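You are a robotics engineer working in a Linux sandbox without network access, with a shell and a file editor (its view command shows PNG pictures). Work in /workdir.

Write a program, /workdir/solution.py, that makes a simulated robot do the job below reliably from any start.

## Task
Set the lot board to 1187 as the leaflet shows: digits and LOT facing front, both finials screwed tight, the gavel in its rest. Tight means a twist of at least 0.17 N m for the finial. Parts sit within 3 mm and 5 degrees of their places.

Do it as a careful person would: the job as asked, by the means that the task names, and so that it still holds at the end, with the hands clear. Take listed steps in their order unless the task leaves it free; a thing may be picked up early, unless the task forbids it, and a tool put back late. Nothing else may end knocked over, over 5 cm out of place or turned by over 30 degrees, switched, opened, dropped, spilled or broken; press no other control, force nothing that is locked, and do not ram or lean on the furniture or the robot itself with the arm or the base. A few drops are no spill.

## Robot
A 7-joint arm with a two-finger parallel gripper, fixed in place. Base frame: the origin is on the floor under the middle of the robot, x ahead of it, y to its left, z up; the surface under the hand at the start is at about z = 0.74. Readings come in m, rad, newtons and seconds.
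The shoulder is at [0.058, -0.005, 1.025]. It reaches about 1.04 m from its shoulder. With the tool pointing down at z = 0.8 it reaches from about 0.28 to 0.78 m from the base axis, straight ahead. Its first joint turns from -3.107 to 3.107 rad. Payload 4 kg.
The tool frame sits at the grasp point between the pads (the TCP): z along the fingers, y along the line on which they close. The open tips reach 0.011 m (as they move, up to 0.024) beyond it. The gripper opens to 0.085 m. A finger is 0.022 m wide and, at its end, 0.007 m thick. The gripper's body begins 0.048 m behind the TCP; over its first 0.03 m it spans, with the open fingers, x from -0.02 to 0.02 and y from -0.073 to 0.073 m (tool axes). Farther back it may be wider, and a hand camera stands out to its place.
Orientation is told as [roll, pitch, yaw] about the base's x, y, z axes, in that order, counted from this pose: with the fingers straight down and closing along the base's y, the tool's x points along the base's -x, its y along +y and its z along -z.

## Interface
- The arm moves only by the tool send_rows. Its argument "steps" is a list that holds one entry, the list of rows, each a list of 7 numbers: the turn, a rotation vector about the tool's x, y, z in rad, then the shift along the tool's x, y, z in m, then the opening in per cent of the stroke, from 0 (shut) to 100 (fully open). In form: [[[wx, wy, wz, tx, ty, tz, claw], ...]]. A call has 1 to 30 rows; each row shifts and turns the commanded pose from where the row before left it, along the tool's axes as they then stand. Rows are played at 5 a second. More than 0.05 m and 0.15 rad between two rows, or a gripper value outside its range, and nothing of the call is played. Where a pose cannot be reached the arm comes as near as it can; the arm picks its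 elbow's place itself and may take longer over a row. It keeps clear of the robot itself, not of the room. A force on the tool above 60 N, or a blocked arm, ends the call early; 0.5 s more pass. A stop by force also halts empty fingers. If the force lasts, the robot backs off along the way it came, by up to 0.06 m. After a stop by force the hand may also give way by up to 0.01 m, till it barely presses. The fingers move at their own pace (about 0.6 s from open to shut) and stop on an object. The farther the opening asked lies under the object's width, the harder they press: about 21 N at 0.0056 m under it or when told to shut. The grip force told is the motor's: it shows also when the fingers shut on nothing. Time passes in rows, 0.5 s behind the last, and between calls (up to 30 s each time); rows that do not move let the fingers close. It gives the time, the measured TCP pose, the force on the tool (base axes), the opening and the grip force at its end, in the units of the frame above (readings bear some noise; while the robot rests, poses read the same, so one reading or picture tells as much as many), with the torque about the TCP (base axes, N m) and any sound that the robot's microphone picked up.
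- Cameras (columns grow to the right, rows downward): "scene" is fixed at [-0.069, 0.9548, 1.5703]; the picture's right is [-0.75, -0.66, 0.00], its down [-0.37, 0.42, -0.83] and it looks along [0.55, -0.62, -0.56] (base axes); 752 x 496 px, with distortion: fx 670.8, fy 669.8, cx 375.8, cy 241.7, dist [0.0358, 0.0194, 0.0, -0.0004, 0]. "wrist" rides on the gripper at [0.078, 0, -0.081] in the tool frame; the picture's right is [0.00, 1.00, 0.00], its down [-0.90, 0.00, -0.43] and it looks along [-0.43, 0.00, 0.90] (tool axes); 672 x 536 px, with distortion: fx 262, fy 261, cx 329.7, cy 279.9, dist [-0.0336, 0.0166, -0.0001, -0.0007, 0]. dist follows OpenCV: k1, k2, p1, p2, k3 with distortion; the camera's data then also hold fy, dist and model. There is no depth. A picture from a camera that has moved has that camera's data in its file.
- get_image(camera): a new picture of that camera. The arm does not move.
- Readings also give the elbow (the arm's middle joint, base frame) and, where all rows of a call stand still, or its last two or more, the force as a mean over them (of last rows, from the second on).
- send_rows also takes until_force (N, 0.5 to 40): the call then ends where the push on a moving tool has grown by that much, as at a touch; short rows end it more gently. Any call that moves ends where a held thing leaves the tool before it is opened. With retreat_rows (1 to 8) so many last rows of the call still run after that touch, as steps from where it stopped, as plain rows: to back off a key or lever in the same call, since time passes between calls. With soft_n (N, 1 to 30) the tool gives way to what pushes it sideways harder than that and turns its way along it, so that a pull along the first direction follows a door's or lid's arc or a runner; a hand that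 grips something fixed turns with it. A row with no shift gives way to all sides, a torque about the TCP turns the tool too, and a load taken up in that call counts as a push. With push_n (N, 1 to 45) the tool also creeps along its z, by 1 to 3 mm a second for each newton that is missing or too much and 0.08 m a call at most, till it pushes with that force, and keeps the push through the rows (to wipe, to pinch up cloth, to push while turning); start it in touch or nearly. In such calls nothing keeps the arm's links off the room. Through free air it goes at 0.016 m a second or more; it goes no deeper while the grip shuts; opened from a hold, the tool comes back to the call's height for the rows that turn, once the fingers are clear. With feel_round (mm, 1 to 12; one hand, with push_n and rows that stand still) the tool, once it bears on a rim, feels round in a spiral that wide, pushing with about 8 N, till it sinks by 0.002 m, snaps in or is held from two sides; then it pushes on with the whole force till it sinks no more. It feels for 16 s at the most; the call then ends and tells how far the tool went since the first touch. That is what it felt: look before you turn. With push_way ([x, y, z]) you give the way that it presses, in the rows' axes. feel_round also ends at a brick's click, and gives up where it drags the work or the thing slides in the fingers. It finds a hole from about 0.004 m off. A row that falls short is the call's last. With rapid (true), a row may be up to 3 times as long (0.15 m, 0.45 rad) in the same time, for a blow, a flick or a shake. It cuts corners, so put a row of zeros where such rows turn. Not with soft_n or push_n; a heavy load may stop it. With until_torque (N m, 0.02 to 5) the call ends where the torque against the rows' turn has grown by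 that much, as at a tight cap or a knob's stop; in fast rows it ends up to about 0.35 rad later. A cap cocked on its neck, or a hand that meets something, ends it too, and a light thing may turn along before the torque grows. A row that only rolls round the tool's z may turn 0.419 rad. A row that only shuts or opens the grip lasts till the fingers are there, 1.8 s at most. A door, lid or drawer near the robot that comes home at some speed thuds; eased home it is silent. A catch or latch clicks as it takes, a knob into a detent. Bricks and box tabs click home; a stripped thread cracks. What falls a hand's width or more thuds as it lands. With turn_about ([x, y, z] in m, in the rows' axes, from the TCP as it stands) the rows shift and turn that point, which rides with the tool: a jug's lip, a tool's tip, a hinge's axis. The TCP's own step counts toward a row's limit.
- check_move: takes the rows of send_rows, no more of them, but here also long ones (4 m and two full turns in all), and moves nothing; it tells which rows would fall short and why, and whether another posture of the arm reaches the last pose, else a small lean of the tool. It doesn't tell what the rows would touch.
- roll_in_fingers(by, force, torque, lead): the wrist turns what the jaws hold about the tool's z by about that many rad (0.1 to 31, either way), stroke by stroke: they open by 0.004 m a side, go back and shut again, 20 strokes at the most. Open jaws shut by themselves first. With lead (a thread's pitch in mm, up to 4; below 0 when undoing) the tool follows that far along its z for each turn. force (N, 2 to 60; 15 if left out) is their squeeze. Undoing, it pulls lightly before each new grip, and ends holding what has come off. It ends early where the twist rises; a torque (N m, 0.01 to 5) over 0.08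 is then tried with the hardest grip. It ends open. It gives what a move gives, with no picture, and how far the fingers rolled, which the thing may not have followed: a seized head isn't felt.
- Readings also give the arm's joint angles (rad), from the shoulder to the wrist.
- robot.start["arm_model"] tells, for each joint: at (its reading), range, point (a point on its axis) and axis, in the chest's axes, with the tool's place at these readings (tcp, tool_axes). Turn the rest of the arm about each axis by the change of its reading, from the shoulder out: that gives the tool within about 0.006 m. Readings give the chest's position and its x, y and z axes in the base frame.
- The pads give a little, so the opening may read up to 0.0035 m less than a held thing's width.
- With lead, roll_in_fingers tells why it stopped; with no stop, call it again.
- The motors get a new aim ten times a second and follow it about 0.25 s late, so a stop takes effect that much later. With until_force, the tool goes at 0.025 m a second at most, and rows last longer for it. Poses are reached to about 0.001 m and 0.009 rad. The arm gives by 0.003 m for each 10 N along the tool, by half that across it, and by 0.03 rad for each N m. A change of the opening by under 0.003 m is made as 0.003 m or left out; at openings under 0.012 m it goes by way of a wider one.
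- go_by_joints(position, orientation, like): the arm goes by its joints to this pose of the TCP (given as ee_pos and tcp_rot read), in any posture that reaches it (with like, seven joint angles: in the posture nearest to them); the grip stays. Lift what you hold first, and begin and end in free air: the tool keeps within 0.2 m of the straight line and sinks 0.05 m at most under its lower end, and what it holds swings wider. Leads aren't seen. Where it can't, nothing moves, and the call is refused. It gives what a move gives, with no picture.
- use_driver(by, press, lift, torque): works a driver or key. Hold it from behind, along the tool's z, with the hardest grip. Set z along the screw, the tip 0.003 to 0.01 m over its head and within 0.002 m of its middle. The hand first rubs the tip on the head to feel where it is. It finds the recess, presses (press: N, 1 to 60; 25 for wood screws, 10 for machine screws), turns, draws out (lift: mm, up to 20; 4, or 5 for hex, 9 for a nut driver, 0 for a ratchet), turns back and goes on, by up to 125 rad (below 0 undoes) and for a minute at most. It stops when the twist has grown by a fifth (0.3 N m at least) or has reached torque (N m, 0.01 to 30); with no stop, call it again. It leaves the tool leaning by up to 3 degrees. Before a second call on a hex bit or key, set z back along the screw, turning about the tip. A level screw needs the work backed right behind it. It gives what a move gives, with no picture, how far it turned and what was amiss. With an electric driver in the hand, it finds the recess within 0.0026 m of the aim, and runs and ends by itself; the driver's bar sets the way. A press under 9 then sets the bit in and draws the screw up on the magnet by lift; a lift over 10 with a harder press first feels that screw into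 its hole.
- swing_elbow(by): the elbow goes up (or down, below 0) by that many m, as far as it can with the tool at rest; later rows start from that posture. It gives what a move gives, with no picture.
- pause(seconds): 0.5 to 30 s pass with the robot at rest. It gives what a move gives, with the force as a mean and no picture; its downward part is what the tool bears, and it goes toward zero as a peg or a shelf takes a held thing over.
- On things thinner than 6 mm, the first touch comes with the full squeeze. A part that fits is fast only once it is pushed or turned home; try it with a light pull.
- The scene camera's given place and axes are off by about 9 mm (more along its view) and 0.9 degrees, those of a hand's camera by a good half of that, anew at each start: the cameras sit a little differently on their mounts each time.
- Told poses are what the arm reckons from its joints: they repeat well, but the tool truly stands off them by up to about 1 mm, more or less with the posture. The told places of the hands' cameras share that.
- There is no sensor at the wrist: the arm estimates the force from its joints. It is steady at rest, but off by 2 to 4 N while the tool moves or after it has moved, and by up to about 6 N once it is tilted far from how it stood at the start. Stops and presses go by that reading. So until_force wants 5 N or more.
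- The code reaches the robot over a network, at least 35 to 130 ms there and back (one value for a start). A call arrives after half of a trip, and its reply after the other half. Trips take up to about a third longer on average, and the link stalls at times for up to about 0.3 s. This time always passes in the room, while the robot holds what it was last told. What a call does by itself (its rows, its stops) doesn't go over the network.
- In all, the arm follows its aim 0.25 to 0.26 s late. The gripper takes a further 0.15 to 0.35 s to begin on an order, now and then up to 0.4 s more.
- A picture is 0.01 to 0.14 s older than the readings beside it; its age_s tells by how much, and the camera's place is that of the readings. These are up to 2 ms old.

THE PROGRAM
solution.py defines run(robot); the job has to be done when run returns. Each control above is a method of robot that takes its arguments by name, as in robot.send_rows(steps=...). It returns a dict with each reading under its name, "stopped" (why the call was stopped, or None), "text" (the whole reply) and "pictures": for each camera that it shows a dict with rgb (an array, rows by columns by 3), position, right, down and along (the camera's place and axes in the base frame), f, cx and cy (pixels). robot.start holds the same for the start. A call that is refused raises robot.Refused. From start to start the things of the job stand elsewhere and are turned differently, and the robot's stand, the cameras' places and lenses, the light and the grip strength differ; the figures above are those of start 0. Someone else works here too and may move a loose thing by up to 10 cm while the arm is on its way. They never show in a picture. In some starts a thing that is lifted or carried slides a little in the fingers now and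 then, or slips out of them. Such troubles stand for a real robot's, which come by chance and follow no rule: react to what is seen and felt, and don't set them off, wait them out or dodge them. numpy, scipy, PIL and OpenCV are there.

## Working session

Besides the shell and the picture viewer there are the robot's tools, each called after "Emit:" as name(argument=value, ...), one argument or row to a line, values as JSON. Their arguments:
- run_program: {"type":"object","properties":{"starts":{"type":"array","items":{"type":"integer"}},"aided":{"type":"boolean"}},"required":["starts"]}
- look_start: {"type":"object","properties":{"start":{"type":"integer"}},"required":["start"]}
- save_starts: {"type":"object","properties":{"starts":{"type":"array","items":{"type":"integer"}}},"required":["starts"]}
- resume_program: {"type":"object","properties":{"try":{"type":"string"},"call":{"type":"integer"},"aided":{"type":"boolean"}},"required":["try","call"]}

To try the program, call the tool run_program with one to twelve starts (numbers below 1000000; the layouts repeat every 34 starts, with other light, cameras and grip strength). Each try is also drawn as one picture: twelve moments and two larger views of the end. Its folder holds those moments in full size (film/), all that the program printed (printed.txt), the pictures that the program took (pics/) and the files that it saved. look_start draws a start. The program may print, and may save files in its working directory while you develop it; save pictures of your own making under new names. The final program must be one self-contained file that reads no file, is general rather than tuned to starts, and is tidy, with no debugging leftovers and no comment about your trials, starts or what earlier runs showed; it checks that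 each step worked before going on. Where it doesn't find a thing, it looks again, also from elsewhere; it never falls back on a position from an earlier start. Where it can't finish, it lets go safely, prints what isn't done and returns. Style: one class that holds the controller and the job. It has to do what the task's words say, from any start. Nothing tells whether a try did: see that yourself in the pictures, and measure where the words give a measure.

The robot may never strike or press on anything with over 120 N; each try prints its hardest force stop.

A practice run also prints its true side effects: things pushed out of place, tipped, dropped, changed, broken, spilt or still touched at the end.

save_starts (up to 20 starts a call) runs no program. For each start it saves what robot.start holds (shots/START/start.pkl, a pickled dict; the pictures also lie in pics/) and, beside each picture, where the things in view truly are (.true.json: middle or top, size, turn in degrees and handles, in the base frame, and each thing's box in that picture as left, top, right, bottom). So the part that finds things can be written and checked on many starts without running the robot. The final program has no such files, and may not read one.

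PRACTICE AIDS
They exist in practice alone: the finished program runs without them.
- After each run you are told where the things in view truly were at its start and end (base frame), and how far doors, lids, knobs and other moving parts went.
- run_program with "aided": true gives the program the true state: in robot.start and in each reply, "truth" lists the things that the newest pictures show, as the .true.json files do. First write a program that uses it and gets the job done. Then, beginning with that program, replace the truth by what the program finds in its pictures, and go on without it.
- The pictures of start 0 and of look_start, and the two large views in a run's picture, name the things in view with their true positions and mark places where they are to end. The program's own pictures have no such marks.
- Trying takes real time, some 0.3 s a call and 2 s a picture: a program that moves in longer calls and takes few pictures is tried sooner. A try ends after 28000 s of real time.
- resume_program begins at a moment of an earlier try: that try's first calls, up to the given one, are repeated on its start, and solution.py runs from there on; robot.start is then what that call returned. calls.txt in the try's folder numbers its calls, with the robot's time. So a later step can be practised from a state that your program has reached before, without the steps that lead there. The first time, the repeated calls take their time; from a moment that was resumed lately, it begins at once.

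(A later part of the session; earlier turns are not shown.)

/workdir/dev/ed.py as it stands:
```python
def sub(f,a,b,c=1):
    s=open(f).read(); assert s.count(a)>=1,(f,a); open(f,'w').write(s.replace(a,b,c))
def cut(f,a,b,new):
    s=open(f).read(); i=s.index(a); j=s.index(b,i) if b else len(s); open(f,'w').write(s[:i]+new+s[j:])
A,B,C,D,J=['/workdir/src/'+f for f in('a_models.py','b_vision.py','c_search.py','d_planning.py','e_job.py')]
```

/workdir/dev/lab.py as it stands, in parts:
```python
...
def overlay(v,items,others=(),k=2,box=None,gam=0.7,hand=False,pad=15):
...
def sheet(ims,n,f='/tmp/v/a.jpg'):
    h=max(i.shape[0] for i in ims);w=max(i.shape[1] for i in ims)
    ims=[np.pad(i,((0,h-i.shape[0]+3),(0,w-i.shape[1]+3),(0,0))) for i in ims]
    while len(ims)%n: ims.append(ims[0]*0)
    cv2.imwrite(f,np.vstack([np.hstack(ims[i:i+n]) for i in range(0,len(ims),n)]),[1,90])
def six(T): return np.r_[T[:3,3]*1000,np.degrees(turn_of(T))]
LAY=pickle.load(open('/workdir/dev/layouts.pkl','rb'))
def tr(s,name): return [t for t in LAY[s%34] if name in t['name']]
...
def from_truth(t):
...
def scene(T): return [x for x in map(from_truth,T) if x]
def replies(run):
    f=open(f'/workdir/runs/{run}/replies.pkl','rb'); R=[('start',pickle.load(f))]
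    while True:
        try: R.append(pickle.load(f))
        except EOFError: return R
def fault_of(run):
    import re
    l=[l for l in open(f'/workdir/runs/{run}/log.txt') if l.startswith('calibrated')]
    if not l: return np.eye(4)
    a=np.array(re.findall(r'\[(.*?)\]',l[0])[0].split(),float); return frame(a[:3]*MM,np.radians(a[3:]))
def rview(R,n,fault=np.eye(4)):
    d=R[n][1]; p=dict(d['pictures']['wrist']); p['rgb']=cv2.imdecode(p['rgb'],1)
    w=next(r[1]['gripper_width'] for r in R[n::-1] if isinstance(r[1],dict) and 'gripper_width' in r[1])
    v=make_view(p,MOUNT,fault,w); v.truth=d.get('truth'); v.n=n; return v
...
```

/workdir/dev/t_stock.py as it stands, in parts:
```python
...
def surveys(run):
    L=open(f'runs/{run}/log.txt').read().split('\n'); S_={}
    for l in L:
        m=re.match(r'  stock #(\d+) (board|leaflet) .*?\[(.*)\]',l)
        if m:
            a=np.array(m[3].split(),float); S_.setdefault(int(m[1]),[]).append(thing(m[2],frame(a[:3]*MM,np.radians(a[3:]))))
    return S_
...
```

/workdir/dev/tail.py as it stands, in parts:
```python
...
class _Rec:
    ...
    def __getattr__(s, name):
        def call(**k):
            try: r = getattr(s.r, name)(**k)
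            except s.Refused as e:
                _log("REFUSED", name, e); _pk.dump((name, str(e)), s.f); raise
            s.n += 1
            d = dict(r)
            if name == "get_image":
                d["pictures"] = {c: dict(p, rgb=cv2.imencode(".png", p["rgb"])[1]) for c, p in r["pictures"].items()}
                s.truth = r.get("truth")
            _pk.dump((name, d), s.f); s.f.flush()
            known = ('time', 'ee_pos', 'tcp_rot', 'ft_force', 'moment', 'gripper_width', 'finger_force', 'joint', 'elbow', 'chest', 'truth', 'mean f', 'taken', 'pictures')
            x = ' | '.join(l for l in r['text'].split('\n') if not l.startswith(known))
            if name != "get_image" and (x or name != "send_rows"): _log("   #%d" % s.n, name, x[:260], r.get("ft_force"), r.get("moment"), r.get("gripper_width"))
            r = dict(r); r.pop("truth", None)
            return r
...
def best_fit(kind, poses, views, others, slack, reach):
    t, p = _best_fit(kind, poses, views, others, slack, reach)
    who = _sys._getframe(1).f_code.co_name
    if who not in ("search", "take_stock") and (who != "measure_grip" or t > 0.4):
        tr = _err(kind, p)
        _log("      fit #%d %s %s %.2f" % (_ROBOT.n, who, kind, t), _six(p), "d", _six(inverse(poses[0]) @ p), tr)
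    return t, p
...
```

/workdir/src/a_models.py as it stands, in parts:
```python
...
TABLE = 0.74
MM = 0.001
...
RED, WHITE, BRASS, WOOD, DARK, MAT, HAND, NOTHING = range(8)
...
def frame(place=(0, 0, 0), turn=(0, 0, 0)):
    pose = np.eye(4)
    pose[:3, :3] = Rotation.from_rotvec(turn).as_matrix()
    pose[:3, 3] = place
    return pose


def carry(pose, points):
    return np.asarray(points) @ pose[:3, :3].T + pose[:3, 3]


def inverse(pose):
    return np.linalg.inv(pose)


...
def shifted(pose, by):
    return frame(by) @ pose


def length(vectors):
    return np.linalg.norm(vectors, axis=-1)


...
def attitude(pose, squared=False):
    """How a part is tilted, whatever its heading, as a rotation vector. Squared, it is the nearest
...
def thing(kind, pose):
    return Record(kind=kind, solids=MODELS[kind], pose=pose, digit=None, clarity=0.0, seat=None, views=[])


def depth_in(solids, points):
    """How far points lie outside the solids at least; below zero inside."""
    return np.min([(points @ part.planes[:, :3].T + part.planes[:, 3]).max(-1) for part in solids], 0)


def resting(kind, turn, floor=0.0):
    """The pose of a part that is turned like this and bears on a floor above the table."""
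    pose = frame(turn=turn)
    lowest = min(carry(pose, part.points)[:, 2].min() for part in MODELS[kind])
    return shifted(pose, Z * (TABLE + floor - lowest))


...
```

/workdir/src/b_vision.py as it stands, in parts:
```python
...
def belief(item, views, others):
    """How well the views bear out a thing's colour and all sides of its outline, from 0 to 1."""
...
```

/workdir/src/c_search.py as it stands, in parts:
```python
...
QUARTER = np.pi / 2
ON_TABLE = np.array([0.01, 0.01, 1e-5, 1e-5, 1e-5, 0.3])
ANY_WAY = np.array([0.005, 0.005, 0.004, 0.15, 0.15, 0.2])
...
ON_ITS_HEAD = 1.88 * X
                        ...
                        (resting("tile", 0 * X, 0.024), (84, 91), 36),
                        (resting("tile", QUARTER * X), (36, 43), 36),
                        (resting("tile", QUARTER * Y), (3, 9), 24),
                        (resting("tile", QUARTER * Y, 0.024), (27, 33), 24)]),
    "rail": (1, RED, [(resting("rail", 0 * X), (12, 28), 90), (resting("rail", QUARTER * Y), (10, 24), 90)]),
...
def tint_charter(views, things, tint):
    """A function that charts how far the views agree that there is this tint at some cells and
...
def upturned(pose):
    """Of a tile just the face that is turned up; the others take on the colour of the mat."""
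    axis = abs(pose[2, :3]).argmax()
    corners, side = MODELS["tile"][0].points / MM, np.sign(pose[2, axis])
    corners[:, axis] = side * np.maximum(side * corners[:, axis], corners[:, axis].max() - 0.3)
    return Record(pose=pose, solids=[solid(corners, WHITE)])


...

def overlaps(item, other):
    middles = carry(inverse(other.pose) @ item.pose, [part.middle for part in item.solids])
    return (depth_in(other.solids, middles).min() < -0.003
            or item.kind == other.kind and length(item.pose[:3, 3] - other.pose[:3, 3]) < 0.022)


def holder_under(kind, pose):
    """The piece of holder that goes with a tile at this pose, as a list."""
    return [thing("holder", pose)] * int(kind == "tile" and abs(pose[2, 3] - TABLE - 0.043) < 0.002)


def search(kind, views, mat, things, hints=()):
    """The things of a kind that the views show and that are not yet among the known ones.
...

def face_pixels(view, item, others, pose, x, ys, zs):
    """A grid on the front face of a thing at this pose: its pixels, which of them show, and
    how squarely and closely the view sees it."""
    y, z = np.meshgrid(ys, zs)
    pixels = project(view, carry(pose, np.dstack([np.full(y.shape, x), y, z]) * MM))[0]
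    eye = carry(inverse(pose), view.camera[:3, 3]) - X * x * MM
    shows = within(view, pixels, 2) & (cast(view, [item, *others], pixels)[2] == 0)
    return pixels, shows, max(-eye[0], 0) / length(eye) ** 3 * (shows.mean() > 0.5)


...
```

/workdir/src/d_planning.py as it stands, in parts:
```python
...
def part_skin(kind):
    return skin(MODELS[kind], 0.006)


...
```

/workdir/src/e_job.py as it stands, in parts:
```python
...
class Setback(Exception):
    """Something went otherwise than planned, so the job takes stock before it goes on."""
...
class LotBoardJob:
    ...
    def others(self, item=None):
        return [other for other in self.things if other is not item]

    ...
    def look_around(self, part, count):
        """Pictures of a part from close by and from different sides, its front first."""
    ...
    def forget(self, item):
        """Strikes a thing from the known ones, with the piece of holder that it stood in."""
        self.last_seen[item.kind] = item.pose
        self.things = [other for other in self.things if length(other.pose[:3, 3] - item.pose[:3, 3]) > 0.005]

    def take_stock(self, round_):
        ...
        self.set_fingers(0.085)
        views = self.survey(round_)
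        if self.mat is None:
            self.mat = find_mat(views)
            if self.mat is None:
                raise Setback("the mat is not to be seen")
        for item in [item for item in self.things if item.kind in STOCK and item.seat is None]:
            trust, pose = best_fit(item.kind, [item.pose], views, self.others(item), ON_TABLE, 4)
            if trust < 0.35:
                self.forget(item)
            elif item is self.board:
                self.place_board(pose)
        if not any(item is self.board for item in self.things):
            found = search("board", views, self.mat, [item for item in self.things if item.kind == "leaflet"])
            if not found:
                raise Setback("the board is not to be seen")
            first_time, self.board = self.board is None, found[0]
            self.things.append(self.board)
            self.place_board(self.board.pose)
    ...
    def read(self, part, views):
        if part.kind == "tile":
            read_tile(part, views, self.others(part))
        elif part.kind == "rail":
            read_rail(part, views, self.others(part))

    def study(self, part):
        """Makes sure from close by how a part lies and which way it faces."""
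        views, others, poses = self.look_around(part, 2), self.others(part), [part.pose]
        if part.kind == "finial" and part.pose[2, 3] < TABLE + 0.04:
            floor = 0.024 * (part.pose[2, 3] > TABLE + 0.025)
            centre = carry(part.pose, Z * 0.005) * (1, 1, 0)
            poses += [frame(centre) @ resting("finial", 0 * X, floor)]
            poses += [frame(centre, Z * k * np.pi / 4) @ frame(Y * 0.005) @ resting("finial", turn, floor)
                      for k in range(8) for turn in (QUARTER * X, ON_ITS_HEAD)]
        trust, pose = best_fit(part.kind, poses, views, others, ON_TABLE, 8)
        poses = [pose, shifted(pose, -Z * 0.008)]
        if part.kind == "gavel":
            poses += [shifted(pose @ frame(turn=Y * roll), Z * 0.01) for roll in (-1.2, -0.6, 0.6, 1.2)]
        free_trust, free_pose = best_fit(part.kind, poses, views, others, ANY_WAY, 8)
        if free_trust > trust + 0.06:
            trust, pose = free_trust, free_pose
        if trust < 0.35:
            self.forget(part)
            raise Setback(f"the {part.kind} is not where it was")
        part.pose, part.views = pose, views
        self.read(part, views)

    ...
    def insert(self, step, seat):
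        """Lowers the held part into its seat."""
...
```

```bash
cd /workdir; sed -n '/TESTDROP/,$p' runs/027_start21/log.txt | grep -v "stock.*\(board\|leaflet\|rail\|gavel\|finial\)" | cut -c1-200 | head -90; grep -h "calibrated" runs/027_*/log.txt | sed 's/.*mat//' ; grep -c DETOUR runs/027_*/log.txt
```

```text
TESTDROP #91 tile [653.7 150.7 925.1  -0.1  -0.1   0.2]
SETBACK #94 in move the part slipped out of the fingers
  stock #113 tile 3 0.86 [625.4 307.9 783.   -0.   -0.    0.8]
  stock #113 tile 4 0.72 [469.5 202.4 783.   -0.   -0.   -7.6]
  stock #113 tile 7 0.78 [484.9 325.5 783.   -0.   -0.   -7.4]
  stock #113 tile None 0.0 [646.  104.2 763.    4.9 125.  125. ]
   #116 swing_elbow out of reach, approached as far as the arm can: row 1 [1.0, 0.4, -0.4] [-0.07, 0.11, -0.07] 0.0853
      fit #118 study tile 0.28 [647.  103.8 763.    3.  125.9 125.9] d [-1.1 -0.  -0.4 -0.   1.8  0. ] ERR [ -3.   -0.2 -24. ] yaw 176.0 tilt 90
      fit #118 study tile 0.32 [ 641.9  103.7  761.8  -17.5 -121.6 -119.6] d [ 5.1 -1.2 -0.3  1.3  0.5 14.3] ERR [ -8.1  -0.3 -25.2] yaw 176.0 tilt 90
SETBACK #118 in study the tile is not where it was
  stock #138 tile 3 0.86 [625.4 307.9 783.   -0.   -0.    0.8]
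  stock #138 tile 4 0.72 [469.5 202.4 783.   -0.   -0.   -7.6]
  stock #138 tile 7 0.78 [484.9 325.5 783.   -0.   -0.   -7.4]
  stock #138 tile None 0.0 [644.7 104.6 763.    6.7 124.1 124.1]
   #141 swing_elbow out of reach, approached as far as the arm can: row 1 [-0.2, -0.1, -0.6] [-0.01, -0.17, -0.01] 0.0853
      fit #143 study tile 0.28 [645.5 104.1 763.    8.6 123.2 123.2] d [-0.9  0.  -0.5  0.  -1.8  0. ] ERR [ -4.5   0.1 -24. ] yaw 176.0 tilt 90
      fit #143 study tile 0.31 [ 643.4  104.6  761.   -16.9 -122.9 -127.8] d [ 2.1 -2.   0.3 -1.6  1.6  9.2] ERR [ -6.6   0.6 -26. ] yaw 176.0 tilt 90
SETBACK #143 in study the tile is not where it was
   #145 go_by_joints  [-0.7, -0.8, -1.2] [0.17, -0.14, 0.04] 0.0853
  stock #163 tile 3 0.86 [625.4 307.9 783.   -0.   -0.    0.8]
  stock #163 tile 4 0.72 [469.5 202.4 783.   -0.   -0.   -7.6]
  stock #163 tile 7 0.78 [484.9 325.5 783.   -0.   -0.   -7.4]
  stock #163 tile None 0.0 [642.9 103.5 745.1   1.4 125.1 122. ]
      fit #167 study tile 0.33 [643.5 103.2 745.1   1.1 125.2 122.2] d [-0.6 -0.  -0.3 -0.   0.3 -0. ] ERR [ -6.5  -0.8 -41.9] yaw 176.0 tilt 90
      fit #167 study tile 0.36 [643.5 104.2 744.5   1.4 123.9 123.8] d [ 0.1 -0.7  1.1 -1.4 -0.   0.3] ERR [ -6.5   0.2 -42.5] yaw 176.0 tilt 90
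SETBACK #167 in study the tile is not where it was
  stock #187 tile 3 0.86 [625.4 307.9 783.   -0.   -0.    0.8]
  stock #187 tile 4 0.72 [469.5 202.4 783.   -0.   -0.   -7.6]
  stock #187 tile 7 0.78 [484.9 325.5 783.   -0.   -0.   -7.4]
  stock #187 tile None 0.0 [643.  103.7 745.1   1.  125.3 122.2]
   #190 swing_elbow out of reach, approached as far as the arm can: row 1 [0.4, 0.9, -2.8] [-0.13, 0.01, -0.03] 0.0853
      fit #192 study tile 0.31 [643.9 103.5 745.1   0.7 125.4 122.4] d [-0.9 -0.1 -0.2 -0.   0.3 -0. ] ERR [ -6.1  -0.5 -41.9] yaw 176.0 tilt 90
      fit #192 study tile 0.34 [644.4 102.9 744.4  -0.9 122.9 122.7] d [-0.5 -0.8 -0.5 -1.3 -0.4 -1.8] ERR [ -5.6  -1.1 -42.6] yaw 176.0 tilt 90
SETBACK #192 in study the tile is not where it was
  stock #212 tile 3 0.86 [625.4 307.9 783.   -0.   -0.    0.8]
  stock #212 tile 4 0.72 [469.5 202.4 783.   -0.   -0.   -7.6]
  stock #212 tile 7 0.78 [484.9 325.5 783.   -0.   -0.   -7.4]
  stock #212 tile None 0.0 [643.1 103.8 745.1   1.2 125.2 122.1]
   #215 swing_elbow out of reach, approached as far as the arm can: row 1 [1.3, 0.6, -0.5] [-0.06, 0.07, 0.01] 0.0853
      fit #218 study tile 0.35 [643.4 102.7 745.1   0.9 125.3 122.3] d [-0.4 -0.  -1.  -0.   0.3 -0. ] ERR [ -6.6  -1.3 -41.9] yaw 176.0 tilt 90
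      fit #218 study tile 0.34 [643.4 104.1 745.5   1.6 123.8 124.1] d [ 0.1  0.4  1.3 -1.5 -0.2  0.5] ERR [ -6.6   0.1 -41.5] yaw 176.0 tilt 90
SETBACK #218 in study the tile is not where it was
   #220 go_by_joints  [-0.4, 0.9, -0.5] [-0.3, -0.07, -0.02] 0.0853
  stock #241 tile 3 0.86 [625.4 307.9 783.   -0.   -0.    0.8]
  stock #241 tile 4 0.72 [469.5 202.4 783.   -0.   -0.   -7.6]
  stock #241 tile 7 0.78 [484.9 325.5 783.   -0.   -0.   -7.4]
  stock #241 tile None 0.0 [643.  103.6 745.1   1.1 125.3 122.2]
      fit #246 study tile 0.36 [643.6 103.3 745.1   1.2 125.2 122.2] d [-0.6 -0.  -0.3  0.  -0.   0. ] ERR [ -6.4  -0.7 -41.9] yaw 176.0 tilt 90
      fit #246 study tile 0.32 [643.2 104.1 744.5   2.3 124.4 124. ] d [ 0.5 -0.6  0.8 -1.2 -0.1  1.1] ERR [ -6.8   0.1 -42.5] yaw 176.0 tilt 90
  studied #246 tile None 0.0 [643.6 103.3 745.1   1.2 125.2 122.2]
SETBACK #246 in plan there is no way to take the tile 3 of 1187
  stock #264 tile 3 0.86 [625.4 307.9 783.   -0.   -0.    0.8]
  stock #264 tile 4 0.72 [469.5 202.4 783.   -0.   -0.   -7.6]
  stock #264 tile 7 0.78 [484.9 325.5 783.   -0.   -0.   -7.4]
  stock #264 tile None 0.0 [643.6 103.3 745.1   1.2 125.2 122.2]
   #267 swing_elbow out of reach, approached as far as the arm can: row 1 [0.2, 0.4, -2.9] [-0.2, -0.16, 0.0] 0.0853
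      fit #269 study tile 0.31 [643.9 103.7 745.1   0.8 125.4 122.3] d [-0.3 -0.   0.5 -0.   0.3 -0. ] ERR [ -6.1  -0.3 -41.9] yaw 176.0 tilt 90
      fit #269 study tile 0.31 [643.3 104.3 744.    2.5 124.5 124.1] d [ 0.7 -1.1  0.5 -1.2 -0.4  1.2] ERR [ -6.7   0.3 -43. ] yaw 176.0 tilt 90
SETBACK #269 in study the tile is not where it was
  stock #287 tile 3 0.86 [625.4 307.9 783.   -0.   -0.    0.8]
  stock #287 tile 4 0.72 [469.5 202.4 783.   -0.   -0.   -7.6]
  stock #287 tile 7 0.78 [484.9 325.5 783.   -0.   -0.   -7.4]
  stock #287 tile None 0.0 [643.1 103.8 745.1   1.1 125.3 122.2]
   #290 swing_elbow out of reach, approached as far as the arm can: row 1 [1.7, -0.5, -1.3] [0.0, 0.14, 0.31] 0.0853
      fit #293 study tile 0.34 [643.5 103.1 745.1   1.  125.3 122.2] d [-0.4 -0.  -0.7 -0.   0.1 -0. ] ERR [ -6.5  -0.9 -41.9] yaw 176.0 tilt 90
      fit #293 study tile 0.33 [642.4 103.6 744.7   4.  124.8 125. ] d [ 1.1 -0.4  0.5 -1.4 -0.2  2.6] ERR [ -7.6  -0.4 -42.3] yaw 176.0 tilt 90
SETBACK #293 in study the tile is not where it was
   #295 go_by_joints  [1.9, 0.6, -2.4] [-0.02, 0.18, 0.0] 0.0853
  stock #315 tile 3 0.86 [625.4 307.9 783.   -0.   -0.    0.8]
  stock #315 tile 4 0.72 [469.5 202.4 783.   -0.   -0.   -7.6]
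  stock #315 tile 7 0.78 [484.9 325.5 783.   -0.   -0.   -7.4]
  stock #315 tile None 0.0 [643.  103.5 745.1   1.3 125.2 122.1]
      fit #319 study tile 0.32 [643.6 103.1 745.1   1.1 125.3 122.2] d [-0.6 -0.  -0.4 -0.   0.2 -0. ] ERR [ -6.4  -0.9 -41.9] yaw 176.0 tilt 90
      fit #319 study tile 0.33 [643.6 103.7 745.3   1.3 123.9 123.7] d [ 0.   0.2  0.5 -1.3 -0.1  0.2] ERR [ -6.4  -0.3 -41.7] yaw 176.0 tilt 90
SETBACK #319 in study the tile is not where it was
   #321 go_by_joints  [0.3, -0.3, -0.9] [-0.01, 0.02, -0.01] 0.0853
 [-0.33 -0.61  0.43  0.57]
 [-0.33 -0.6   0.42  0.57]
 [-0.33 -0.6   0.42  0.56]
 [-0.33 -0.61  0.44  0.58]
 [-0.33 -0.6   0.42  0.56]
 [-0.34 -0.61  0.43  0.57]
 [-0.34 -0.61  0.44  0.58]
 [-0.34 -0.61  0.44  0.59]
 [-0.32 -0.61  0.43  0.57]
 [-0.34 -0.61  0.44  0.58]
 [-0.33 -0.6   0.43  0.57]
 [-0.33 -0.61  0.43  0.57]
runs/027_start10/log.txt:0
runs/027_start11/log.txt:0
runs/027_start12/log.txt:0
runs/027_start13/log.txt:0
runs/027_start14/log.txt:0
runs/027_start16/log.txt:0
runs/027_start17/log.txt:0
runs/027_start21/log.txt:0
runs/027_start32/log.txt:0
runs/027_start4/log.txt:0
runs/027_start5/log.txt:0
runs/027_start7/log.txt:0
```

```bash
cd /workdir && python3 - <<'EOF'
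import re,glob,numpy as np
from collections import defaultdict
Dd=defaultdict(list)
for f in sorted(glob.glob('runs/02[357]_*/log.txt')):
    L=[l for l in open(f) if ' study ' in l and 'fit #' in l]
    for a,b in zip(L[::2],L[1::2]):
        P=[]
        for l in (a,b):
            m=re.search(r'#(\d+) study (\w+) (\S+) .*ERR \[(.*?)\] yaw \S+ tilt (\d+)',l)
            if m: P.append((float(m[3]),np.linalg.norm(np.array(m[4].split(),float)),m[2],m[1],m[5]))
        if len(P)<2: continue
        p=P[1] if P[1][0]>P[0][0]+.06 else P[0]
        Dd[p[2]].append((p[0],p[1],f[5:-8],p[3],p[4]))
for k,v in Dd.items():
    t=np.array([x[0] for x in v]); e=np.array([x[1] for x in v]); lim=8 if k=='gavel' else 3.5
    print(k,len(v),'good trust pct',np.percentile(t[e<lim],[0,2,10,50]).round(2),'bad',[(x[0],round(x[1]),x[2],x[3],x[4]) for x in v if x[1]>=lim and not(x[2]=='027_start21')])
EOF
grep -n "SETBACK" runs/027_start{4,5,14,16,17}/log.txt | grep -v slipped
```

```text
tile 197 good trust pct [0.37 0.52 0.65 0.75] bad [(0.24, 25, '023_start31', '104', '0'), (0.66, 4, '025_start19', '115', '110')]
rail 87 good trust pct [0.77 0.81 0.85 0.89] bad [(0.7, 4, '025_start28', '285', '103'), (0.77, 4, '025_start28', '306', '90'), (0.01, 179, '025_start4', '346', '6')]
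finial 129 good trust pct [0.43 0.64 0.71 0.79] bad [(0.24, 9, '023_start31', '215', '0'), (0.24, 13, '027_start16', '334', '0'), (0.6, 18, '027_start4', '262', '154'), (0.59, 18, '027_start4', '284', '154'), (0.25, 5, '027_start4', '305', '90'), (0.51, 18, '027_start7', '427', '0')]
gavel 78 good trust pct [0.52 0.54 0.62 0.71] bad []
runs/027_start4/log.txt:170:SETBACK #262 in plan there is no way to take the left finial
runs/027_start4/log.txt:187:SETBACK #296 in measure_grip the finial can't be made out in the fingers
runs/027_start4/log.txt:195:SETBACK #305 in study the finial is not where it was
runs/027_start5/log.txt:241:SETBACK #394 in pick the finial has moved
runs/027_start14/log.txt:64:SETBACK #106 in pick the tile has moved
runs/027_start14/log.txt:86:SETBACK #145 in measure_grip the tile can't be made out in the fingers
runs/027_start14/log.txt:181:SETBACK #284 in pick the rail has moved
runs/027_start16/log.txt:212:SETBACK #334 in study the finial is not where it was
runs/027_start17/log.txt:188:SETBACK #299 in pick the rail has moved
```

```bash
cd /workdir && sed -n '160,215p' runs/027_start4/log.txt | grep -v "stock.*\(board\|leaflet\|rail\|gavel\|tile\)" | cut -c1-210; echo; grep -B6 -A12 "fit #427 study" runs/027_start7/log.txt | grep -v "stock.*\(board\|leaflet\|rail\|gavel\|tile\)" | cut -c1-210; echo; sed -n '235,242p' runs/027_start5/log.txt | cut -c1-210; echo;  sed -n '58,92p' runs/027_start14/log.txt | grep -v "stock.*\(board\|leaflet\|rail\|gavel\|finial\)"| cut -c1-210; sed -n '176,182p' runs/027_start14/log.txt | cut -c1-210; sed -n '183,189p' runs/027_start17/log.txt | cut -c1-210
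```

```text
  stock #258 finial None 0.0 [ 771.6 -147.3  751.9   86.5  -29.2  -29.2]
  stock #258 finial None 0.0 [709.7 151.9 771.   -0.    0.   -1.3]
      fit #262 study finial 0.40 [709.3 151.2 771.   -0.   -0.    1.5] d [-0.4 -0.7 -0.   0.  -0.   2.8] ERR [-5.7 -1.8 25. ] yaw -104.0 tilt 154
      fit #262 study finial 0.60 [710.3 154.1 763.3   3.8  -0.2  -0.7] d [ 1.1  2.9 -7.7  3.8 -0.2 -2.2] ERR [-4.8  0.5 17.3] yaw -104.0 tilt 154
  studied #262 finial None 0.0 [710.3 154.1 763.3   3.8  -0.2  -0.7]
SETBACK #262 in plan there is no way to take the left finial
  stock #280 finial None 0.0 [ 771.6 -147.3  751.9   86.5  -29.2  -29.2]
  stock #280 finial None 0.0 [710.3 154.1 763.3   3.8  -0.2  -0.7]
      fit #284 study finial 0.59 [710.4 154.7 763.3   3.8  -0.2   0.1] d [ 0.1  0.6 -0.   0.   0.1  0.8] ERR [-4.6  1.1 17.3] yaw -104.0 tilt 154
      fit #284 study finial 0.58 [710.3 154.7 762.7   2.2  -0.5  -0.5] d [-0.  -0.1 -0.6 -1.7 -0.4 -0.6] ERR [-4.7  1.4 16.7] yaw -104.0 tilt 154
  studied #284 finial None 0.0 [710.4 154.7 763.3   3.8  -0.2   0.1]
  plan left finial grasp [ 0.  0. 23.] [ 0.  0. -1.] gap 0.01 at [ 0.71  0.15  0.79 -3.14  0.07 -0.  ] to rest [ 0.41  0.05  0.77 -1.57  0.   -0.  ]
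      fit #288 pick finial 0.40 [713.5 152.4 763.3   3.1   2.9 -89.6] d [ 2.3  3.1  0.1 -0.   0.   0.2] ERR [-1.5 -1.2 17.3] yaw -104.0 tilt 154
      fit #288 pick finial 0.50 [710.3 154.7 763.3   3.1   2.9 -89.4] d [ 0.  -0.1  0.  -0.   0.   0.4] ERR [-4.7  1.1 17.3] yaw -104.0 tilt 154
      move #290 True [710.3 153.2 786.1] err [ 0.5 -0.2 -0.9  1.1  1.2 -1.2] [1.8, -0.9, 1.4] 0.0331
  picked #291 0.0228 23.6
      move #292 True [710.3 153.2 826.1] err [ 0.2 -0.7 -0.2  1.1  1.2 -1.2] [2.5, -0.9, -0.5] 0.0228
SETBACK #296 in measure_grip the finial can't be made out in the fingers
   #297 send_rows stopped in row 3: the force on the tool changed by as much as was asked; the commanded pose now lies on the row's line, as far along as the tool got [2.6, -1.2, -1.2] [-0.01, 0.43, 0.0] 0.0228
      move #297 False [410.   50.  781.8] err [-0.   0.5  3.7 -7.2 -2.   5. ] [2.6, -1.2, -1.2] 0.0228
   #298 send_rows stopped in row 4: the force on the tool changed by as much as was asked; the commanded pose now lies on the row's line, as far along as the tool got [2.7, -0.9, 0.0] [0.0, 0.48, -0.03] 0.0228
      move #298 False [410.   50.  769.3] err [ 0.3  0.4 14.9  1.8  5.   0. ] [2.7, -0.9, 0.0] 0.0228
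   #303 swing_elbow out of reach, approached as far as the arm can: row 1 [2.6, -0.3, 0.3] [-0.1, 0.41, 0.09] 0.0353
      fit #305 study finial 0.25 [405.9  50.8 751.9  90.    0.7   0.7] d [-4.1  0.8  4.9 90.   0.7  0.7] ERR [-5.  -1.2 -0.1] yaw 1.0 tilt 90
      fit #305 study finial 0.26 [405.9  50.9 753.   90.8   0.6   0.9] d [-0.   1.1 -0.1  0.8  0.   0.2] ERR [-5.  -1.1  0.8] yaw 1.0 tilt 90
SETBACK #305 in study the finial is not where it was
  stock #325 finial None 0.0 [ 771.6 -147.3  751.9   86.5  -29.2  -29.2]
  stock #325 finial None 0.0 [ 412.4   34.5  753.1   10.2 -141.2 -103.1]
   #328 swing_elbow out of reach, approached as far as the arm can: row 1 [3.2, -0.2, -2.3] [-0.09, 0.56, -0.03] 0.0851
      fit #330 study finial 0.50 [ 410.1   34.2  751.9    2.2 -126.3 -126.3] d [  2.3  -1.1   0.4 -17.7  -6.2   1. ] ERR [-1.2  0.2 -0.1] yaw 1.0 tilt 90
      fit #330 study finial 0.64 [ 410.8   34.   753.2    2.2 -126.3 -127.8] d [-0.7  1.3 -0.2 -0.6 -0.8 -0.8] ERR [-0.4  0.   1.3] yaw 1.0 tilt 90
  studied #330 finial None 0.0 [ 410.8   34.   753.2    2.2 -126.3 -127.8]
  plan left finial grasp [  0. -16.  16.] [ 0.    0.82 -0.57] gap 0.018 at [ 0.41  0.05  0.77 -1.55 -0.6  -0.01] to rest [ 0.42  0.1   0.77 -1.05  0.66  0.38]
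      fit #334 pick finial 0.66 [410.9  35.3 753.2 -89.4  -0.1   0.1] d [ 0.1  0.   1.3  0.   1.1 -0. ] ERR [-0.2  1.3  1.3] yaw 1.0 tilt 90
      fit #334 pick finial 0.64 [410.8  34.3 753.2 -89.4  -0.2   0.2] d [-0.   0.   0.3 -0.   0.9 -0. ] ERR [-0.3  0.3  1.3] yaw 1.0 tilt 90
      move #336 True [410.7  49.8 769.4] err [ 0.2 -1.9  0.4 -0.2 -0.4 -1.6] [3.4, 0.7, -1.6] 0.0422
  picked #337 0.0239 23.9
      move #338 True [410.7  49.8 809.4] err [ 0.4 -1.1  1.2  0.1  0.6 -2.7] [3.4, 1.0, -2.6] 0.0239
      grip #342 0.91 [409.7 109.5 786.5 -11.3  -3.1  30.1] d [ 0.5  0.6  0.5 -0.  -0.  -0. ] ERR [ 0.8 -0.9  0.3] yaw 31.0 tilt 12
      move #343 True [416.7  97.8 777.7] err [-0.  -1.3  0.1  3.3 -3.1 -2.7] [1.7, 0.1, 0.3] 0.0239
      move #344 True [416.7  97.8 765.2] err [ 0.3 -1.4  1.1  4.3 -1.7 -1. ] [1.9, -0.8, 1.3] 0.0239

      move #410 True [ 421.6 -284.   809.8] err [-0.3  0.5  1.   1.4  1.8 -0.7] [1.5, 0.1, 0.3] 0.0232
      grip #415 0.95 [ 380.2 -309.   785.7  -13.5  -23.9  117.9] d [-1.3 -0.7 -0.5 -0.  -0.  -0. ] ERR [-0.8  1.3  0.9] yaw -167.0 tilt 24
      move #416 True [ 392.8 -302.5  777.5] err [-0.3  0.6  0.2 -1.2  5.5  4.1] [-1.5, 0.2, -0.6] 0.0232
      move #417 True [ 392.8 -302.5  765. ] err [-0.3 -0.2  1.4 -0.2  2.9  3.8] [-0.8, 1.7, 2.0] 0.0232
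   #420 swing_elbow out of reach, approached as far as the arm can: row 1 [-1.8, -0.4, 0.4] [0.23, -0.12, 0.1] 0.0353
   #425 swing_elbow out of reach, approached as far as the arm can: row 1 [0.4, 0.2, 0.3] [0.1, 0.18, -0.04] 0.0353
      fit #427 study finial 0.36 [ 388.2 -304.8  753.1   86.2  -75.7  -55.3] d [  0.4  -9.7  -1.9  30.4 113.2 124. ] ERR [-6.3  0.1 -5.7] yaw -172.0 tilt 0
      fit #427 study finial 0.51 [ 383.8 -305.3  744.4   81.7  -83.6  -62.6] d [-0.  -6.9  6.8  0.1 -9.7  1.7] ERR [-10.7   1.1 -14.4] yaw -172.0 tilt 0
  studied #427 finial None 0.0 [ 383.8 -305.3  744.4   81.7  -83.6  -62.6]
  plan left finial grasp [  0. -22.  -6.] [0.   0.97 0.26] gap 0.01 at [ 0.38 -0.31  0.77 -3.19 -0.   -0.05] to rest [ 0.38 -0.03  0.77 -1.57 -0.26  0.  ]
      fit #431 pick finial 0.49 [ 383.8 -305.8  744.4  -84.1  -79.    57.8] d [-0.5  0.  -0.  -0.   0.8  0.3] ERR [-10.7   0.8 -14.4] yaw -172.0 tilt 0
      fit #431 pick finial 0.54 [ 383.9 -305.4  744.4  -83.7  -79.6   58.2] d [-0.1  0.  -0.   0.   0.2  0.1] ERR [-10.7   1.  -14.4] yaw -172.0 tilt 0
      move #433 True [ 382.8 -305.4  767.2] err [ 1.5  1.2  0.1  0.1 -1.9  1.6] [1.4, 0.8, 0.6] 0.0353
  picked #434 0.0236 39.1
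      move #435 True [ 382.8 -305.4  807.2] err [ 1.2  0.5  0.   0.  -3.9  1.7] [1.4, -1.1, -1.0] 0.0236
      grip #439 0.57 [ 380.8  -40.9  786.9   -0.8  112.7 -139.9] d [-0.  -0.7 -0.9 12.8 -0.4  0. ] ERR [ -0.1 -12.7  -8.2] yaw -78.0 tilt 17
      move #440 True [378.9 -38.2 786.1] err [ 0.3 -0.4 -0.2  3.8  2.5 -2.5] [0.6, -1.3, -1.4] 0.0236
      move #441 True [378.9 -38.2 773.6] err [-0.1  0.2 -0.4  3.8  2.5 -2.5] [1.0, -0.9, -1.7] 0.0236
      fit #447 study finial 0.86 [378.7 -41.9 747.   -0.    0.    4.3] d [   1.3    4.9    1.9    4.7  125.1 -125.1] ERR [-1.3  0.1  0. ] yaw -74.0 tilt 0
      fit #447 study finial 0.87 [378.7 -41.9 747.3  -0.2  -0.1   7. ] d [-0.   0.   0.3 -0.2 -0.1  2.7] ERR [-1.3  0.2  0.3] yaw -74.0 tilt 0

   #384 swing_elbow out of reach, approached as far as the arm can: row 1 [-1.5, 1.5, 0.4] [0.06, -0.22, -0.19] 0.0357
      fit #390 study finial 0.79 [ 616.9 -282.7  747.     0.     0.     4.9] d [  0.8  -2.2  -5.3  20.4 -13.   64. ] ERR [ 0.9 -0.7  0. ] yaw 93.0 tilt 0
      fit #390 study finial 0.79 [ 616.7 -282.8  747.4    0.2    0.2    5.2] d [-0.2  0.   0.4  0.3  0.2  0.3] ERR [ 0.7 -0.8  0.4] yaw 93.0 tilt 0
  studied #390 finial None 0.0 [ 616.9 -282.7  747.     0.     0.     4.9]
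  plan right finial grasp [ 0.  0. 19.] [ 0.  0. -1.] gap 0.018 at [ 0.62 -0.28  0.77 -1.48  0.    0.  ] to seat [ 0.62 -0.12  0.9  -1.57  0.   -0.  ]
      fit #394 pick finial 0.00 [ 616.8 -282.7  747.    -0.     0.  -175.1] d [ 0.1 -0.  -0.   0.   0.   0. ] ERR [ 25.8 -64.7   0. ] yaw 93.0 tilt 0
SETBACK #394 in pick the finial has moved
   #412 swing_elbow out of reach, approached as far as the arm can: row 1 [-1.2, 0.9, -0.2] [-0.07, -0.18, -0.09] 0.0851

DONE #94 tile 1 of 1187 t 181.6 real 455
      fit #101 study tile 0.42 [ 333.3  401.8  745.  -108.1   32.7  108.1] d [-0.  -1.2  0.  -0.9 -0.   0. ] ERR [  2.3  -0.2 -12. ] yaw -124.0 tilt 112
      fit #101 study tile 0.57 [ 333.8  401.7  755.5 -124.6   37.9   94.2] d [-10.5  -0.2  -0.4  -0.5  16.    0.6] ERR [ 2.8 -0.3 -1.5] yaw -124.0 tilt 112
  studied #101 tile None 0.18 [ 333.8  401.7  755.5 -124.6   37.9   94.2]
  plan tile 2 of 1187 grasp [-21.   0.  25.] [ 0.87  0.   -0.5 ] gap 0.018 at [ 0.31  0.42  0.77 -0.58 -0.45 -0.67] to rest [ 0.49 -0.15  0.8  -2.09  0.91 -0.52]
      fit #106 pick tile 0.36 [ 326.6  406.5  755.5 -123.3   39.8   93.2] d [-2.4 -0.1  8.3  1.9 -0.   0.5] ERR [-4.4  4.5 -1.5] yaw -124.0 tilt 112
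SETBACK #106 in pick the tile has moved
  stock #126 tile 7 0.46 [396.3 434.2 783.   -0.   -0.  -33.9]
  stock #126 tile 8 0.73 [491.  433.2 783.   -0.   -0.   11.5]
  stock #126 tile 3 0.81 [503.3 372.4 783.   -0.   -0.   11.8]
  stock #126 tile 4 0.46 [327.1 331.1 783.   -0.   -0.  -34.2]
  stock #126 tile None 0.01 [ 333.5  401.1  755.5 -123.6   39.3   93.4]
      fit #131 study tile 0.68 [ 333.9  401.4  755.5 -124.5   38.1   94.1] d [ 0.  -0.4 -0.1 -1.2  0.  -0.3] ERR [ 2.9 -0.6 -1.5] yaw -124.0 tilt 112
      fit #131 study tile 0.93 [ 331.8  402.4  756.7 -129.1   39.5   88.2] d [-1.7  0.3  1.9  0.5  5.4 -0.3] ERR [ 0.8  0.4 -0.3] yaw -124.0 tilt 112
  studied #131 tile None 0.14 [ 331.8  402.4  756.7 -129.1   39.5   88.2]
  plan tile 2 of 1187 grasp [-21.   0.  25.] [ 0.87  0.   -0.5 ] gap 0.018 at [ 0.31  0.42  0.77 -3.73 -0.5  -0.74] to rest [ 0.38  0.01  0.8  -1.57 -1.05  0.  ]
      fit #136 pick tile 1.01 [ 331.   403.   756.7 -129.2   39.3   88.3] d [-0.4 -0.   1.  -0.1  0.  -0.1] ERR [-0.   1.  -0.3] yaw -124.0 tilt 112
      fit #136 pick tile 0.95 [ 331.7  402.5  756.7 -129.1   39.5   88.2] d [-0.1  0.   0.1  0.  -0.   0. ] ERR [ 0.7  0.5 -0.3] yaw -124.0 tilt 112
      move #138 True [306.3 419.6 767.1] err [ 0.3  0.1 -0.4 -1.6 -2.2  3. ] [-0.3, 3.7, 0.5] 0.064
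  picked #139 0.046 40.6
      move #140 True [306.3 419.6 807.1] err [ 0.3  0.4 -0.  -0.1 -2.2  1.8] [-1.2, -0.4, -3.1] 0.046
   #141 swing_elbow out of reach, approached as far as the arm can: row 1 [0.2, 1.8, -0.6] [-0.23, -0.07, -0.27] 0.046
SETBACK #145 in measure_grip the tile can't be made out in the fingers
      move #146 True [380.   10.9 811.6] err [-1.2 -0.   1.1  0.9 -1.8  2.1] [2.5, 2.5, -0.5] 0.046
      move #147 True [380.   10.9 799.1] err [-0.6  0.3  0.9  1.5  0.2  0.9] [0.1, 1.2, -0.5] 0.046
   #153 swing_elbow out of reach, approached as far as the arm can: row 1 [1.0, 0.9, 0.7] [-0.29, 0.09, -0.07] 0.0576
      fit #155 study tile 0.76 [379.6  -7.3 775.   -0.   -0.  -90.7] d [-2.7 -0.4 -0.  -0.  -0.  -0.7] ERR [ 0.6  0.7 -0. ] yaw -1.0 tilt 0
      fit #155 study tile 0.76 [379.5  -7.5 775.2  -0.8  -0.4 -90.7] d [ 0.2 -0.1  0.2 -0.3 -0.7 -0.1] ERR [0.5 0.5 0.2] yaw -1.0 tilt 0
  studied #155 tile None 0.14 [379.6  -7.3 775.   -0.   -0.  -90.7]
      fit #281 study rail 0.93 [ 591.1 -205.9  755.    -0.     0.    -1.5] d [ 0.4  0.2  0.  -0.  -0.  -0.1] ERR [1.1 0.1 0. ] yaw -91.0 tilt 0
      fit #281 study rail 0.93 [ 591.2 -205.3  755.4   -0.1    0.2   -1.4] d [ 0.1  0.5  0.4 -0.1  0.2  0.1] ERR [1.2 0.7 0.4] yaw -91.0 tilt 0
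  studied #281 rail None 0.92 [ 591.1 -205.9  755.    -0.     0.    -1.5]
  plan header rail grasp [ 0. 30. 16.] [ 0.  0. -1.] gap 0.018 at [ 0.59 -0.18  0.77 -1.6  -0.    0.  ] to seat [ 0.57  0.13  0.87 -1.57 -0.   -0.  ]
      fit #284 pick rail 0.00 [ 589.9 -205.3  755.    -0.     0.    -3.1] d [-1.2  0.5  0.   0.   0.  -1.6] ERR [ 53.9 -11.3   0. ] yaw -94.0 tilt 0
SETBACK #284 in pick the rail has moved
  stock #304 board None 0.0 [530.7 100.1 739.8  -0.   -0.    0. ]
      fit #296 study rail 0.90 [ 589.3 -310.7  755.    -0.    -0.     0.3] d [-0.7 -0.7  0.  -0.  -0.   0.3] ERR [-0.7 -0.7  0. ] yaw -90.0 tilt 0
      fit #296 study rail 0.91 [ 589.4 -310.3  755.5   -0.     0.6    0.1] d [ 0.   0.4  0.5 -0.   0.6 -0.2] ERR [-0.6 -0.3  0.5] yaw -90.0 tilt 0
  studied #296 rail None 0.94 [ 589.3 -310.7  755.    -0.    -0.     0.3]
  plan header rail grasp [ 0. 30. 16.] [ 0.  0. -1.] gap 0.018 at [ 0.59 -0.28  0.77 -1.57 -0.   -0.  ] to seat [ 0.62  0.08  0.87 -1.57 -0.    0.  ]
      fit #299 pick rail 0.23 [ 587.5 -312.7  755.    -0.    -0.     0. ] d [-1.8 -2.   0.   0.   0.  -0.3] ERR [ 1.5 37.3  0. ] yaw -90.0 tilt 0
SETBACK #299 in pick the rail has moved
   #301 go_by_joints  [-0.2, -1.7, -1.5] [0.27, -0.16, 0.02] 0.0445
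```

```bash
cd /workdir && cat > /tmp/e8.py <<'EOF'
import sys; sys.path.insert(0,'/workdir/dev')
from ed import *
sub(C,'''                        (resting("tile", QUARTER * X), (36, 43), 36),
''','''                        (resting("tile", QUARTER * X), (36, 43), 36),
                        (resting("tile", QUARTER * X, 0.024), (60, 67), 36),
''')
cut(C,'def overlaps','def holder_under','''def refit(kind, pose, views, others):
    """Fits a part that lies roughly at this pose; it may be tilted otherwise if that fits clearly better."""
    poses = [pose]
    if kind == "finial" and pose[2, 3] < TABLE + 0.04:
        floor, centre = 0.024 * (pose[2, 3] > TABLE + 0.025), carry(pose, Z * 0.005) * (1, 1, 0)
        poses += [frame(centre) @ resting(kind, 0 * X, floor)]
        poses += [frame(centre, Z * k * np.pi / 4) @ frame(Y * 0.005) @ resting(kind, turn, floor)
                  for k in range(8) for turn in (QUARTER * X, ON_ITS_HEAD)]
    trust, pose = best_fit(kind, poses, views, others, ON_TABLE, 8)
    poses = [pose, shifted(pose, -Z * 0.008)]
    if kind == "gavel":
        poses += [shifted(pose @ frame(turn=Y * roll), Z * 0.01) for roll in (-1.2, -0.6, 0.6, 1.2)]
    free_trust, free_pose = best_fit(kind, poses, views, others, ANY_WAY, 8)
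    if free_trust > trust + 0.06:
        return best_fit(kind, [free_pose], views, others, ANY_WAY, 8)
    return trust, pose


def overlaps(item, other):
    sunk = depth_in(other.solids, carry(inverse(other.pose) @ item.pose, part_skin(item.kind))) < -0.001
    return sunk.mean() > 0.3 or item.kind == other.kind and length(item.pose[:3, 3] - other.pose[:3, 3]) < 0.022


''')
sub(C,'''def face_pixels(''','''def search_near(part, views, others):
    """Poses close to a part's known one at which the views show such a part."""
    span = length(part_skin(part.kind)).max() + 0.02
    found = search(part.kind, views, part.pose[:2, 3] + [[-span], [span]], others)
    return [item.pose for item in found if item.kind == part.kind]


def face_pixels(''')
cut(J,'        views, others, poses = self.look_around(part, 2)','        if trust < 0.35:\n            self.forget(part)\n            raise Setback(f"the {part.kind} is not where','''        views, others = self.look_around(part, 2), self.others(part)
        trust, pose = refit(part.kind, part.pose, views, others)
        if trust < 0.65:
            views = self.look_around(part, 4)
            fits = [refit(part.kind, start, views, others) for start in (pose, *search_near(part, views, others))]
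            trust, pose = max(fits, key=lambda result: result[0])
''')
sub('/workdir/dev/tail.py','if who not in ("search", "take_stock")','if who not in ("search", "take_stock")')
EOF
python3 /tmp/e8.py; cat > /tmp/t2.py <<'EOF'
import sys,re; sys.path.insert(0,'/workdir/dev')
from lab import *
def case(run,ns,kind,start):
    R=replies(run); F=fault_of(run); V=[]
    for n,c in ns: V+=[rview(R,k,F) for k in [k for k in range(n,n-14,-1) if R[k][0]=='get_image'][:c]]
    n=ns[0][0]; L=[l for l in open(f'runs/{run}/log.txt') if (m:=re.match(r'  stock #(\d+) (board|leaflet)',l)) and int(m[1])<n][-2:]
    oth=[thing(l.split()[2],frame((a:=np.array(re.findall(r'\[(.*?)\]',l)[0].split(),float))[:3]*MM,np.radians(a[3:]))) for l in L]
    p=frame(np.array(start[:3])*MM,np.radians(start[3:]))
    T=[t for t in V[0].truth if kind in t['name'] and 'holder' not in t['name']]; me=min(T,key=lambda t:length(t['centre']-p[:3,3]))
    for t in V[0].truth:
        if t is not me and (t['name'].startswith('number') or t['name'] in('finial','header rail')) and t['tilt']<3:
            a=from_truth(t); oth+=[a]+holder_under(a.kind,a.pose)
    err=lambda q:((carry(q,{"finial":(0,0,.009),"gavel":(0,-.0905,0)}.get(kind,(0,0,0)))-me['centre'])*1000).round(1)
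    t0=time.time(); t,q=refit(kind,p,V[:2],oth); print(run,ns,kind,'true tilt',me['tilt'],'first %.2f'%t,err(q),'tilt %d'%np.degrees(length(attitude(q))))
    for s in (q,*search_near(thing(kind,p),V,oth)):
        t,q=refit(kind,s,V,oth); print('     %.2f'%t,err(q),'tilt %d'%np.degrees(length(attitude(q))),'%.0fs'%(time.time()-t0))
case('027_start21',[(118,2)],'tile',[646.,104.2,763.,4.9,125.,125.])
case('027_start21',[(167,2),(118,2)],'tile',[642.9,103.5,745.1,1.4,125.1,122.])
case('027_start4',[(262,2),(288,1)],'finial',[709.7,151.9,771.,0,0,-1.3])
case('027_start4',[(305,2)],'finial',[410,50,747.,0,0,-1.3])
case('027_start7',[(427,2)],'finial',[380.2,-309.,750.7,-13.5,-23.9,117.9])
case('027_start14',[(101,2)],'tile',[333.3,401.8,745.,-108.1,32.7,108.1])
case('027_start16',[(334,2)],'finial',[ *map(float,re.findall(r'fit #334 study finial \S+ \[(.*?)\]',open('runs/027_start16/log.txt').read())[0].split())])
case('023_start31',[(104,2)],'tile',[ *map(float,re.findall(r'fit #104 study tile \S+ \[(.*?)\]',open('runs/023_start31/log.txt').read())[0].split())])
case('023_start31',[(215,2)],'finial',[ *map(float,re.findall(r'fit #215 study finial \S+ \[(.*?)\]',open('runs/023_start31/log.txt').read())[0].split())])
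case('025_start19',[(115,2)],'tile',[ *map(float,re.findall(r'fit #115 study tile \S+ \[(.*?)\]',open('runs/025_start19/log.txt').read())[0].split())])
EOF
python3 /tmp/t2.py
```

```text
027_start21 [(118, 2)] tile true tilt 90 first 0.32 [ -9.1  -0.2 -25.5] tilt 90
     0.33 [ -9.1  -0.2 -25.5] tilt 90 4s
027_start21 [(167, 2), (118, 2)] tile true tilt 90 first 0.34 [ -6.5  -0.9 -41.9] tilt 91
     0.42 [ -6.5  -0.5 -41.9] tilt 91 8s
027_start4 [(262, 2), (288, 1)] finial true tilt 154 first 0.57 [-5.   0.9 15.9] tilt 2
     0.50 [-5.1  0.9 15.9] tilt 2 4s
     0.69 [-0.3  0.2  0.5] tilt 153 5s
027_start4 [(305, 2)] finial true tilt 90 first 0.25 [-5.  -1.2 -0.1] tilt 90
     0.66 [-0.4 -0.1  0.6] tilt 89 2s
     0.65 [-0.5 -0.2 -0.1] tilt 89 3s
027_start7 [(427, 2)] finial true tilt 0 first 0.83 [-1.1  0.8 -0. ] tilt 0
     0.83 [-1.   0.8 -0. ] tilt 0 1s
     0.84 [-1.   0.8 -0. ] tilt 0 2s
027_start14 [(101, 2)] tile true tilt 112 first 0.25 [  3.8   0.6 -12. ] tilt 89
     0.55 [ 2.7 -0.3 -1.5] tilt 106 4s
     0.69 [0.1 0.9 0.7] tilt 66 4s
027_start16 [(334, 2)] finial true tilt 0 first 0.25 [-8.8 -9.  -4.1] tilt 89
     0.27 [-10.   -6.3  -4.1] tilt 89 1s
     0.84 [-0.4  0.   0. ] tilt 0 2s
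023_start31 [(104, 2)] tile true tilt 0 first 0.24 [ -0.4 -25.1  -0. ] tilt 0
     0.24 [ -0.4 -25.1  -0. ] tilt 0 3s
     0.63 [ 0.5 -0.1 -0. ] tilt 0 3s
023_start31 [(215, 2)] finial true tilt 0 first 0.84 [ 0.7 -1.   0.8] tilt 0
     0.84 [ 0.7 -1.   0.8] tilt 0 1s
     0.79 [ 1.  -1.1  0. ] tilt 0 2s
025_start19 [(115, 2)] tile true tilt 110 first 0.66 [-2.6 -0.2 -2.7] tilt 102
     0.65 [-2.6 -0.2 -2.7] tilt 102 3s
     0.65 [-2.2  1.5 -3.5] tilt 102 4s
```

```bash
cd /workdir && rm -f /tmp/v/a.jpg; cat > /tmp/t3.py <<'EOF'
import sys,re; sys.path.insert(0,'/workdir/dev')
from lab import *
run='027_start21'; R=replies(run); F=fault_of(run)
V=[rview(R,k,F) for n in (118,167) for k in [k for k in range(n,n-14,-1) if R[k][0]=='get_image'][:2]]
sc=scene(V[0].truth); b=[a for a in sc if a.kind=='board']; oth=b+[a for a in sc if a.kind=='tile' and 'one' in a.name]
p=frame((.650,.104,0),Z*np.radians(176+90))@resting('tile',QUARTER*X,.024)
t,q=best_fit('tile',[p],V,oth,ON_TABLE,8); print(t,six(q), belief(thing('tile',q),V,oth),belief(upturned(q),V,oth),[overlaps(thing('tile',q),o) for o in oth])
chart=tint_charter(V,oth,WHITE); area=p[:2,3]+[[-.063],[.063]]
for g in (resting_guesses,tumbled_guesses):
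    for s,pp in g('tile',chart,area): print(g.__name__,round(s,2),six(pp).round(0),round(best_fit('tile',[pp],V,oth,ON_TABLE,8)[0],2))
a=thing('tile',q); sheet([overlay(v,[a],oth,k=450,box='auto',pad=30) for v in V],4)
EOF
python3 /tmp/t3.py
```

```text
0.1232209183421178 [644.62 106.47 787.    69.32 -69.23 -69.23] 0.10093462244202063 0.1343640662921664 [False, np.False_, np.False_]
resting_guesses 0.39 [653.  99. 783.   0.   0.   0.] 0.25
resting_guesses 0.17 [653.  73. 783.   0.   0.   0.] 0.1
resting_guesses 0.13 [657. 125. 783.   0.   0. -10.] 0.26
resting_guesses 0.4 [653.  93. 775.   0.   0.   0.] 0.16
resting_guesses 0.26 [653. 119. 775.   0.   0.   0.] 0.16
resting_guesses 0.15 [649.  67. 775.   0.   0. 170.] 0.05
resting_guesses 0.36 [655.  89. 799.   0.   0.   0.] 0.11
resting_guesses 0.14 [629. 139. 799.   0.   0. 170.] 0.13
resting_guesses 0.13 [655. 115. 799.   0.   0.   0.] 0.15
resting_guesses 0.12 [ 629.  165.  799.   -0.   -0. -170.] 0.02
resting_guesses 0.12 [655.  63. 799.   0.   0.   0.] 0.05
resting_guesses 0.29 [645. 105. 763.  90.  -8.  -8.] 0.31
resting_guesses 0.18 [647. 131. 763.  89.  16.  16.] 0.1
resting_guesses 0.16 [ 645.   73.  763.   21. -116. -116.] 0.15
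resting_guesses 0.13 [623. 121. 763.  78. -54. -54.] 0.07
resting_guesses 0.12 [663. 151. 763.  38. 104. 104.] 0.18
resting_guesses 0.11 [623.  93. 763.  45. -98. -98.] 0.04
resting_guesses 0.38 [ 653.   99.  787.    0. -127. -127.] 0.27
resting_guesses 0.21 [ 651.   73.  787.    0. -127. -127.] 0.08
resting_guesses 0.17 [653. 125. 787.  90.   0.   0.] 0.1
resting_guesses 0.2 [647. 105. 769. -47.  81.  47.] 0.24
tumbled_guesses 0.53 [ 647.  102.  785.    9. -128.  104.] 0.16
tumbled_guesses 0.53 [ 647.  102.  777.    9. -128.  104.] 0.18
tumbled_guesses 0.53 [ 647.  102.  769.    9. -128.  104.] 0.19
tumbled_guesses 0.53 [ 647.  102.  784.    9. -130.  102.] 0.15
tumbled_guesses 0.53 [ 647.  102.  776.    9. -130.  102.] 0.18
tumbled_guesses 0.53 [ 647.  102.  768.    9. -130.  102.] 0.18
tumbled_guesses 0.53 [ 647.  102.  784.    8. -127.  105.] 0.16
tumbled_guesses 0.53 [ 647.  102.  776.    8. -127.  105.] 0.19
tumbled_guesses 0.53 [ 647.  102.  768.    8. -127.  105.] 0.15
tumbled_guesses 0.39 [653.  90. 815.  18. -11. 176.] 0.31
tumbled_guesses 0.39 [653.  90. 807.  18. -11. 176.] 0.22
tumbled_guesses 0.39 [653.  90. 799.  18. -11. 176.] 0.14
tumbled_guesses 0.48 [ 649.  109.  793. -158.   14.   20.] 0.25
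tumbled_guesses 0.48 [ 649.  109.  785. -158.   14.   20.] 0.14
tumbled_guesses 0.48 [ 649.  109.  777. -158.   14.   20.] 0.18
```

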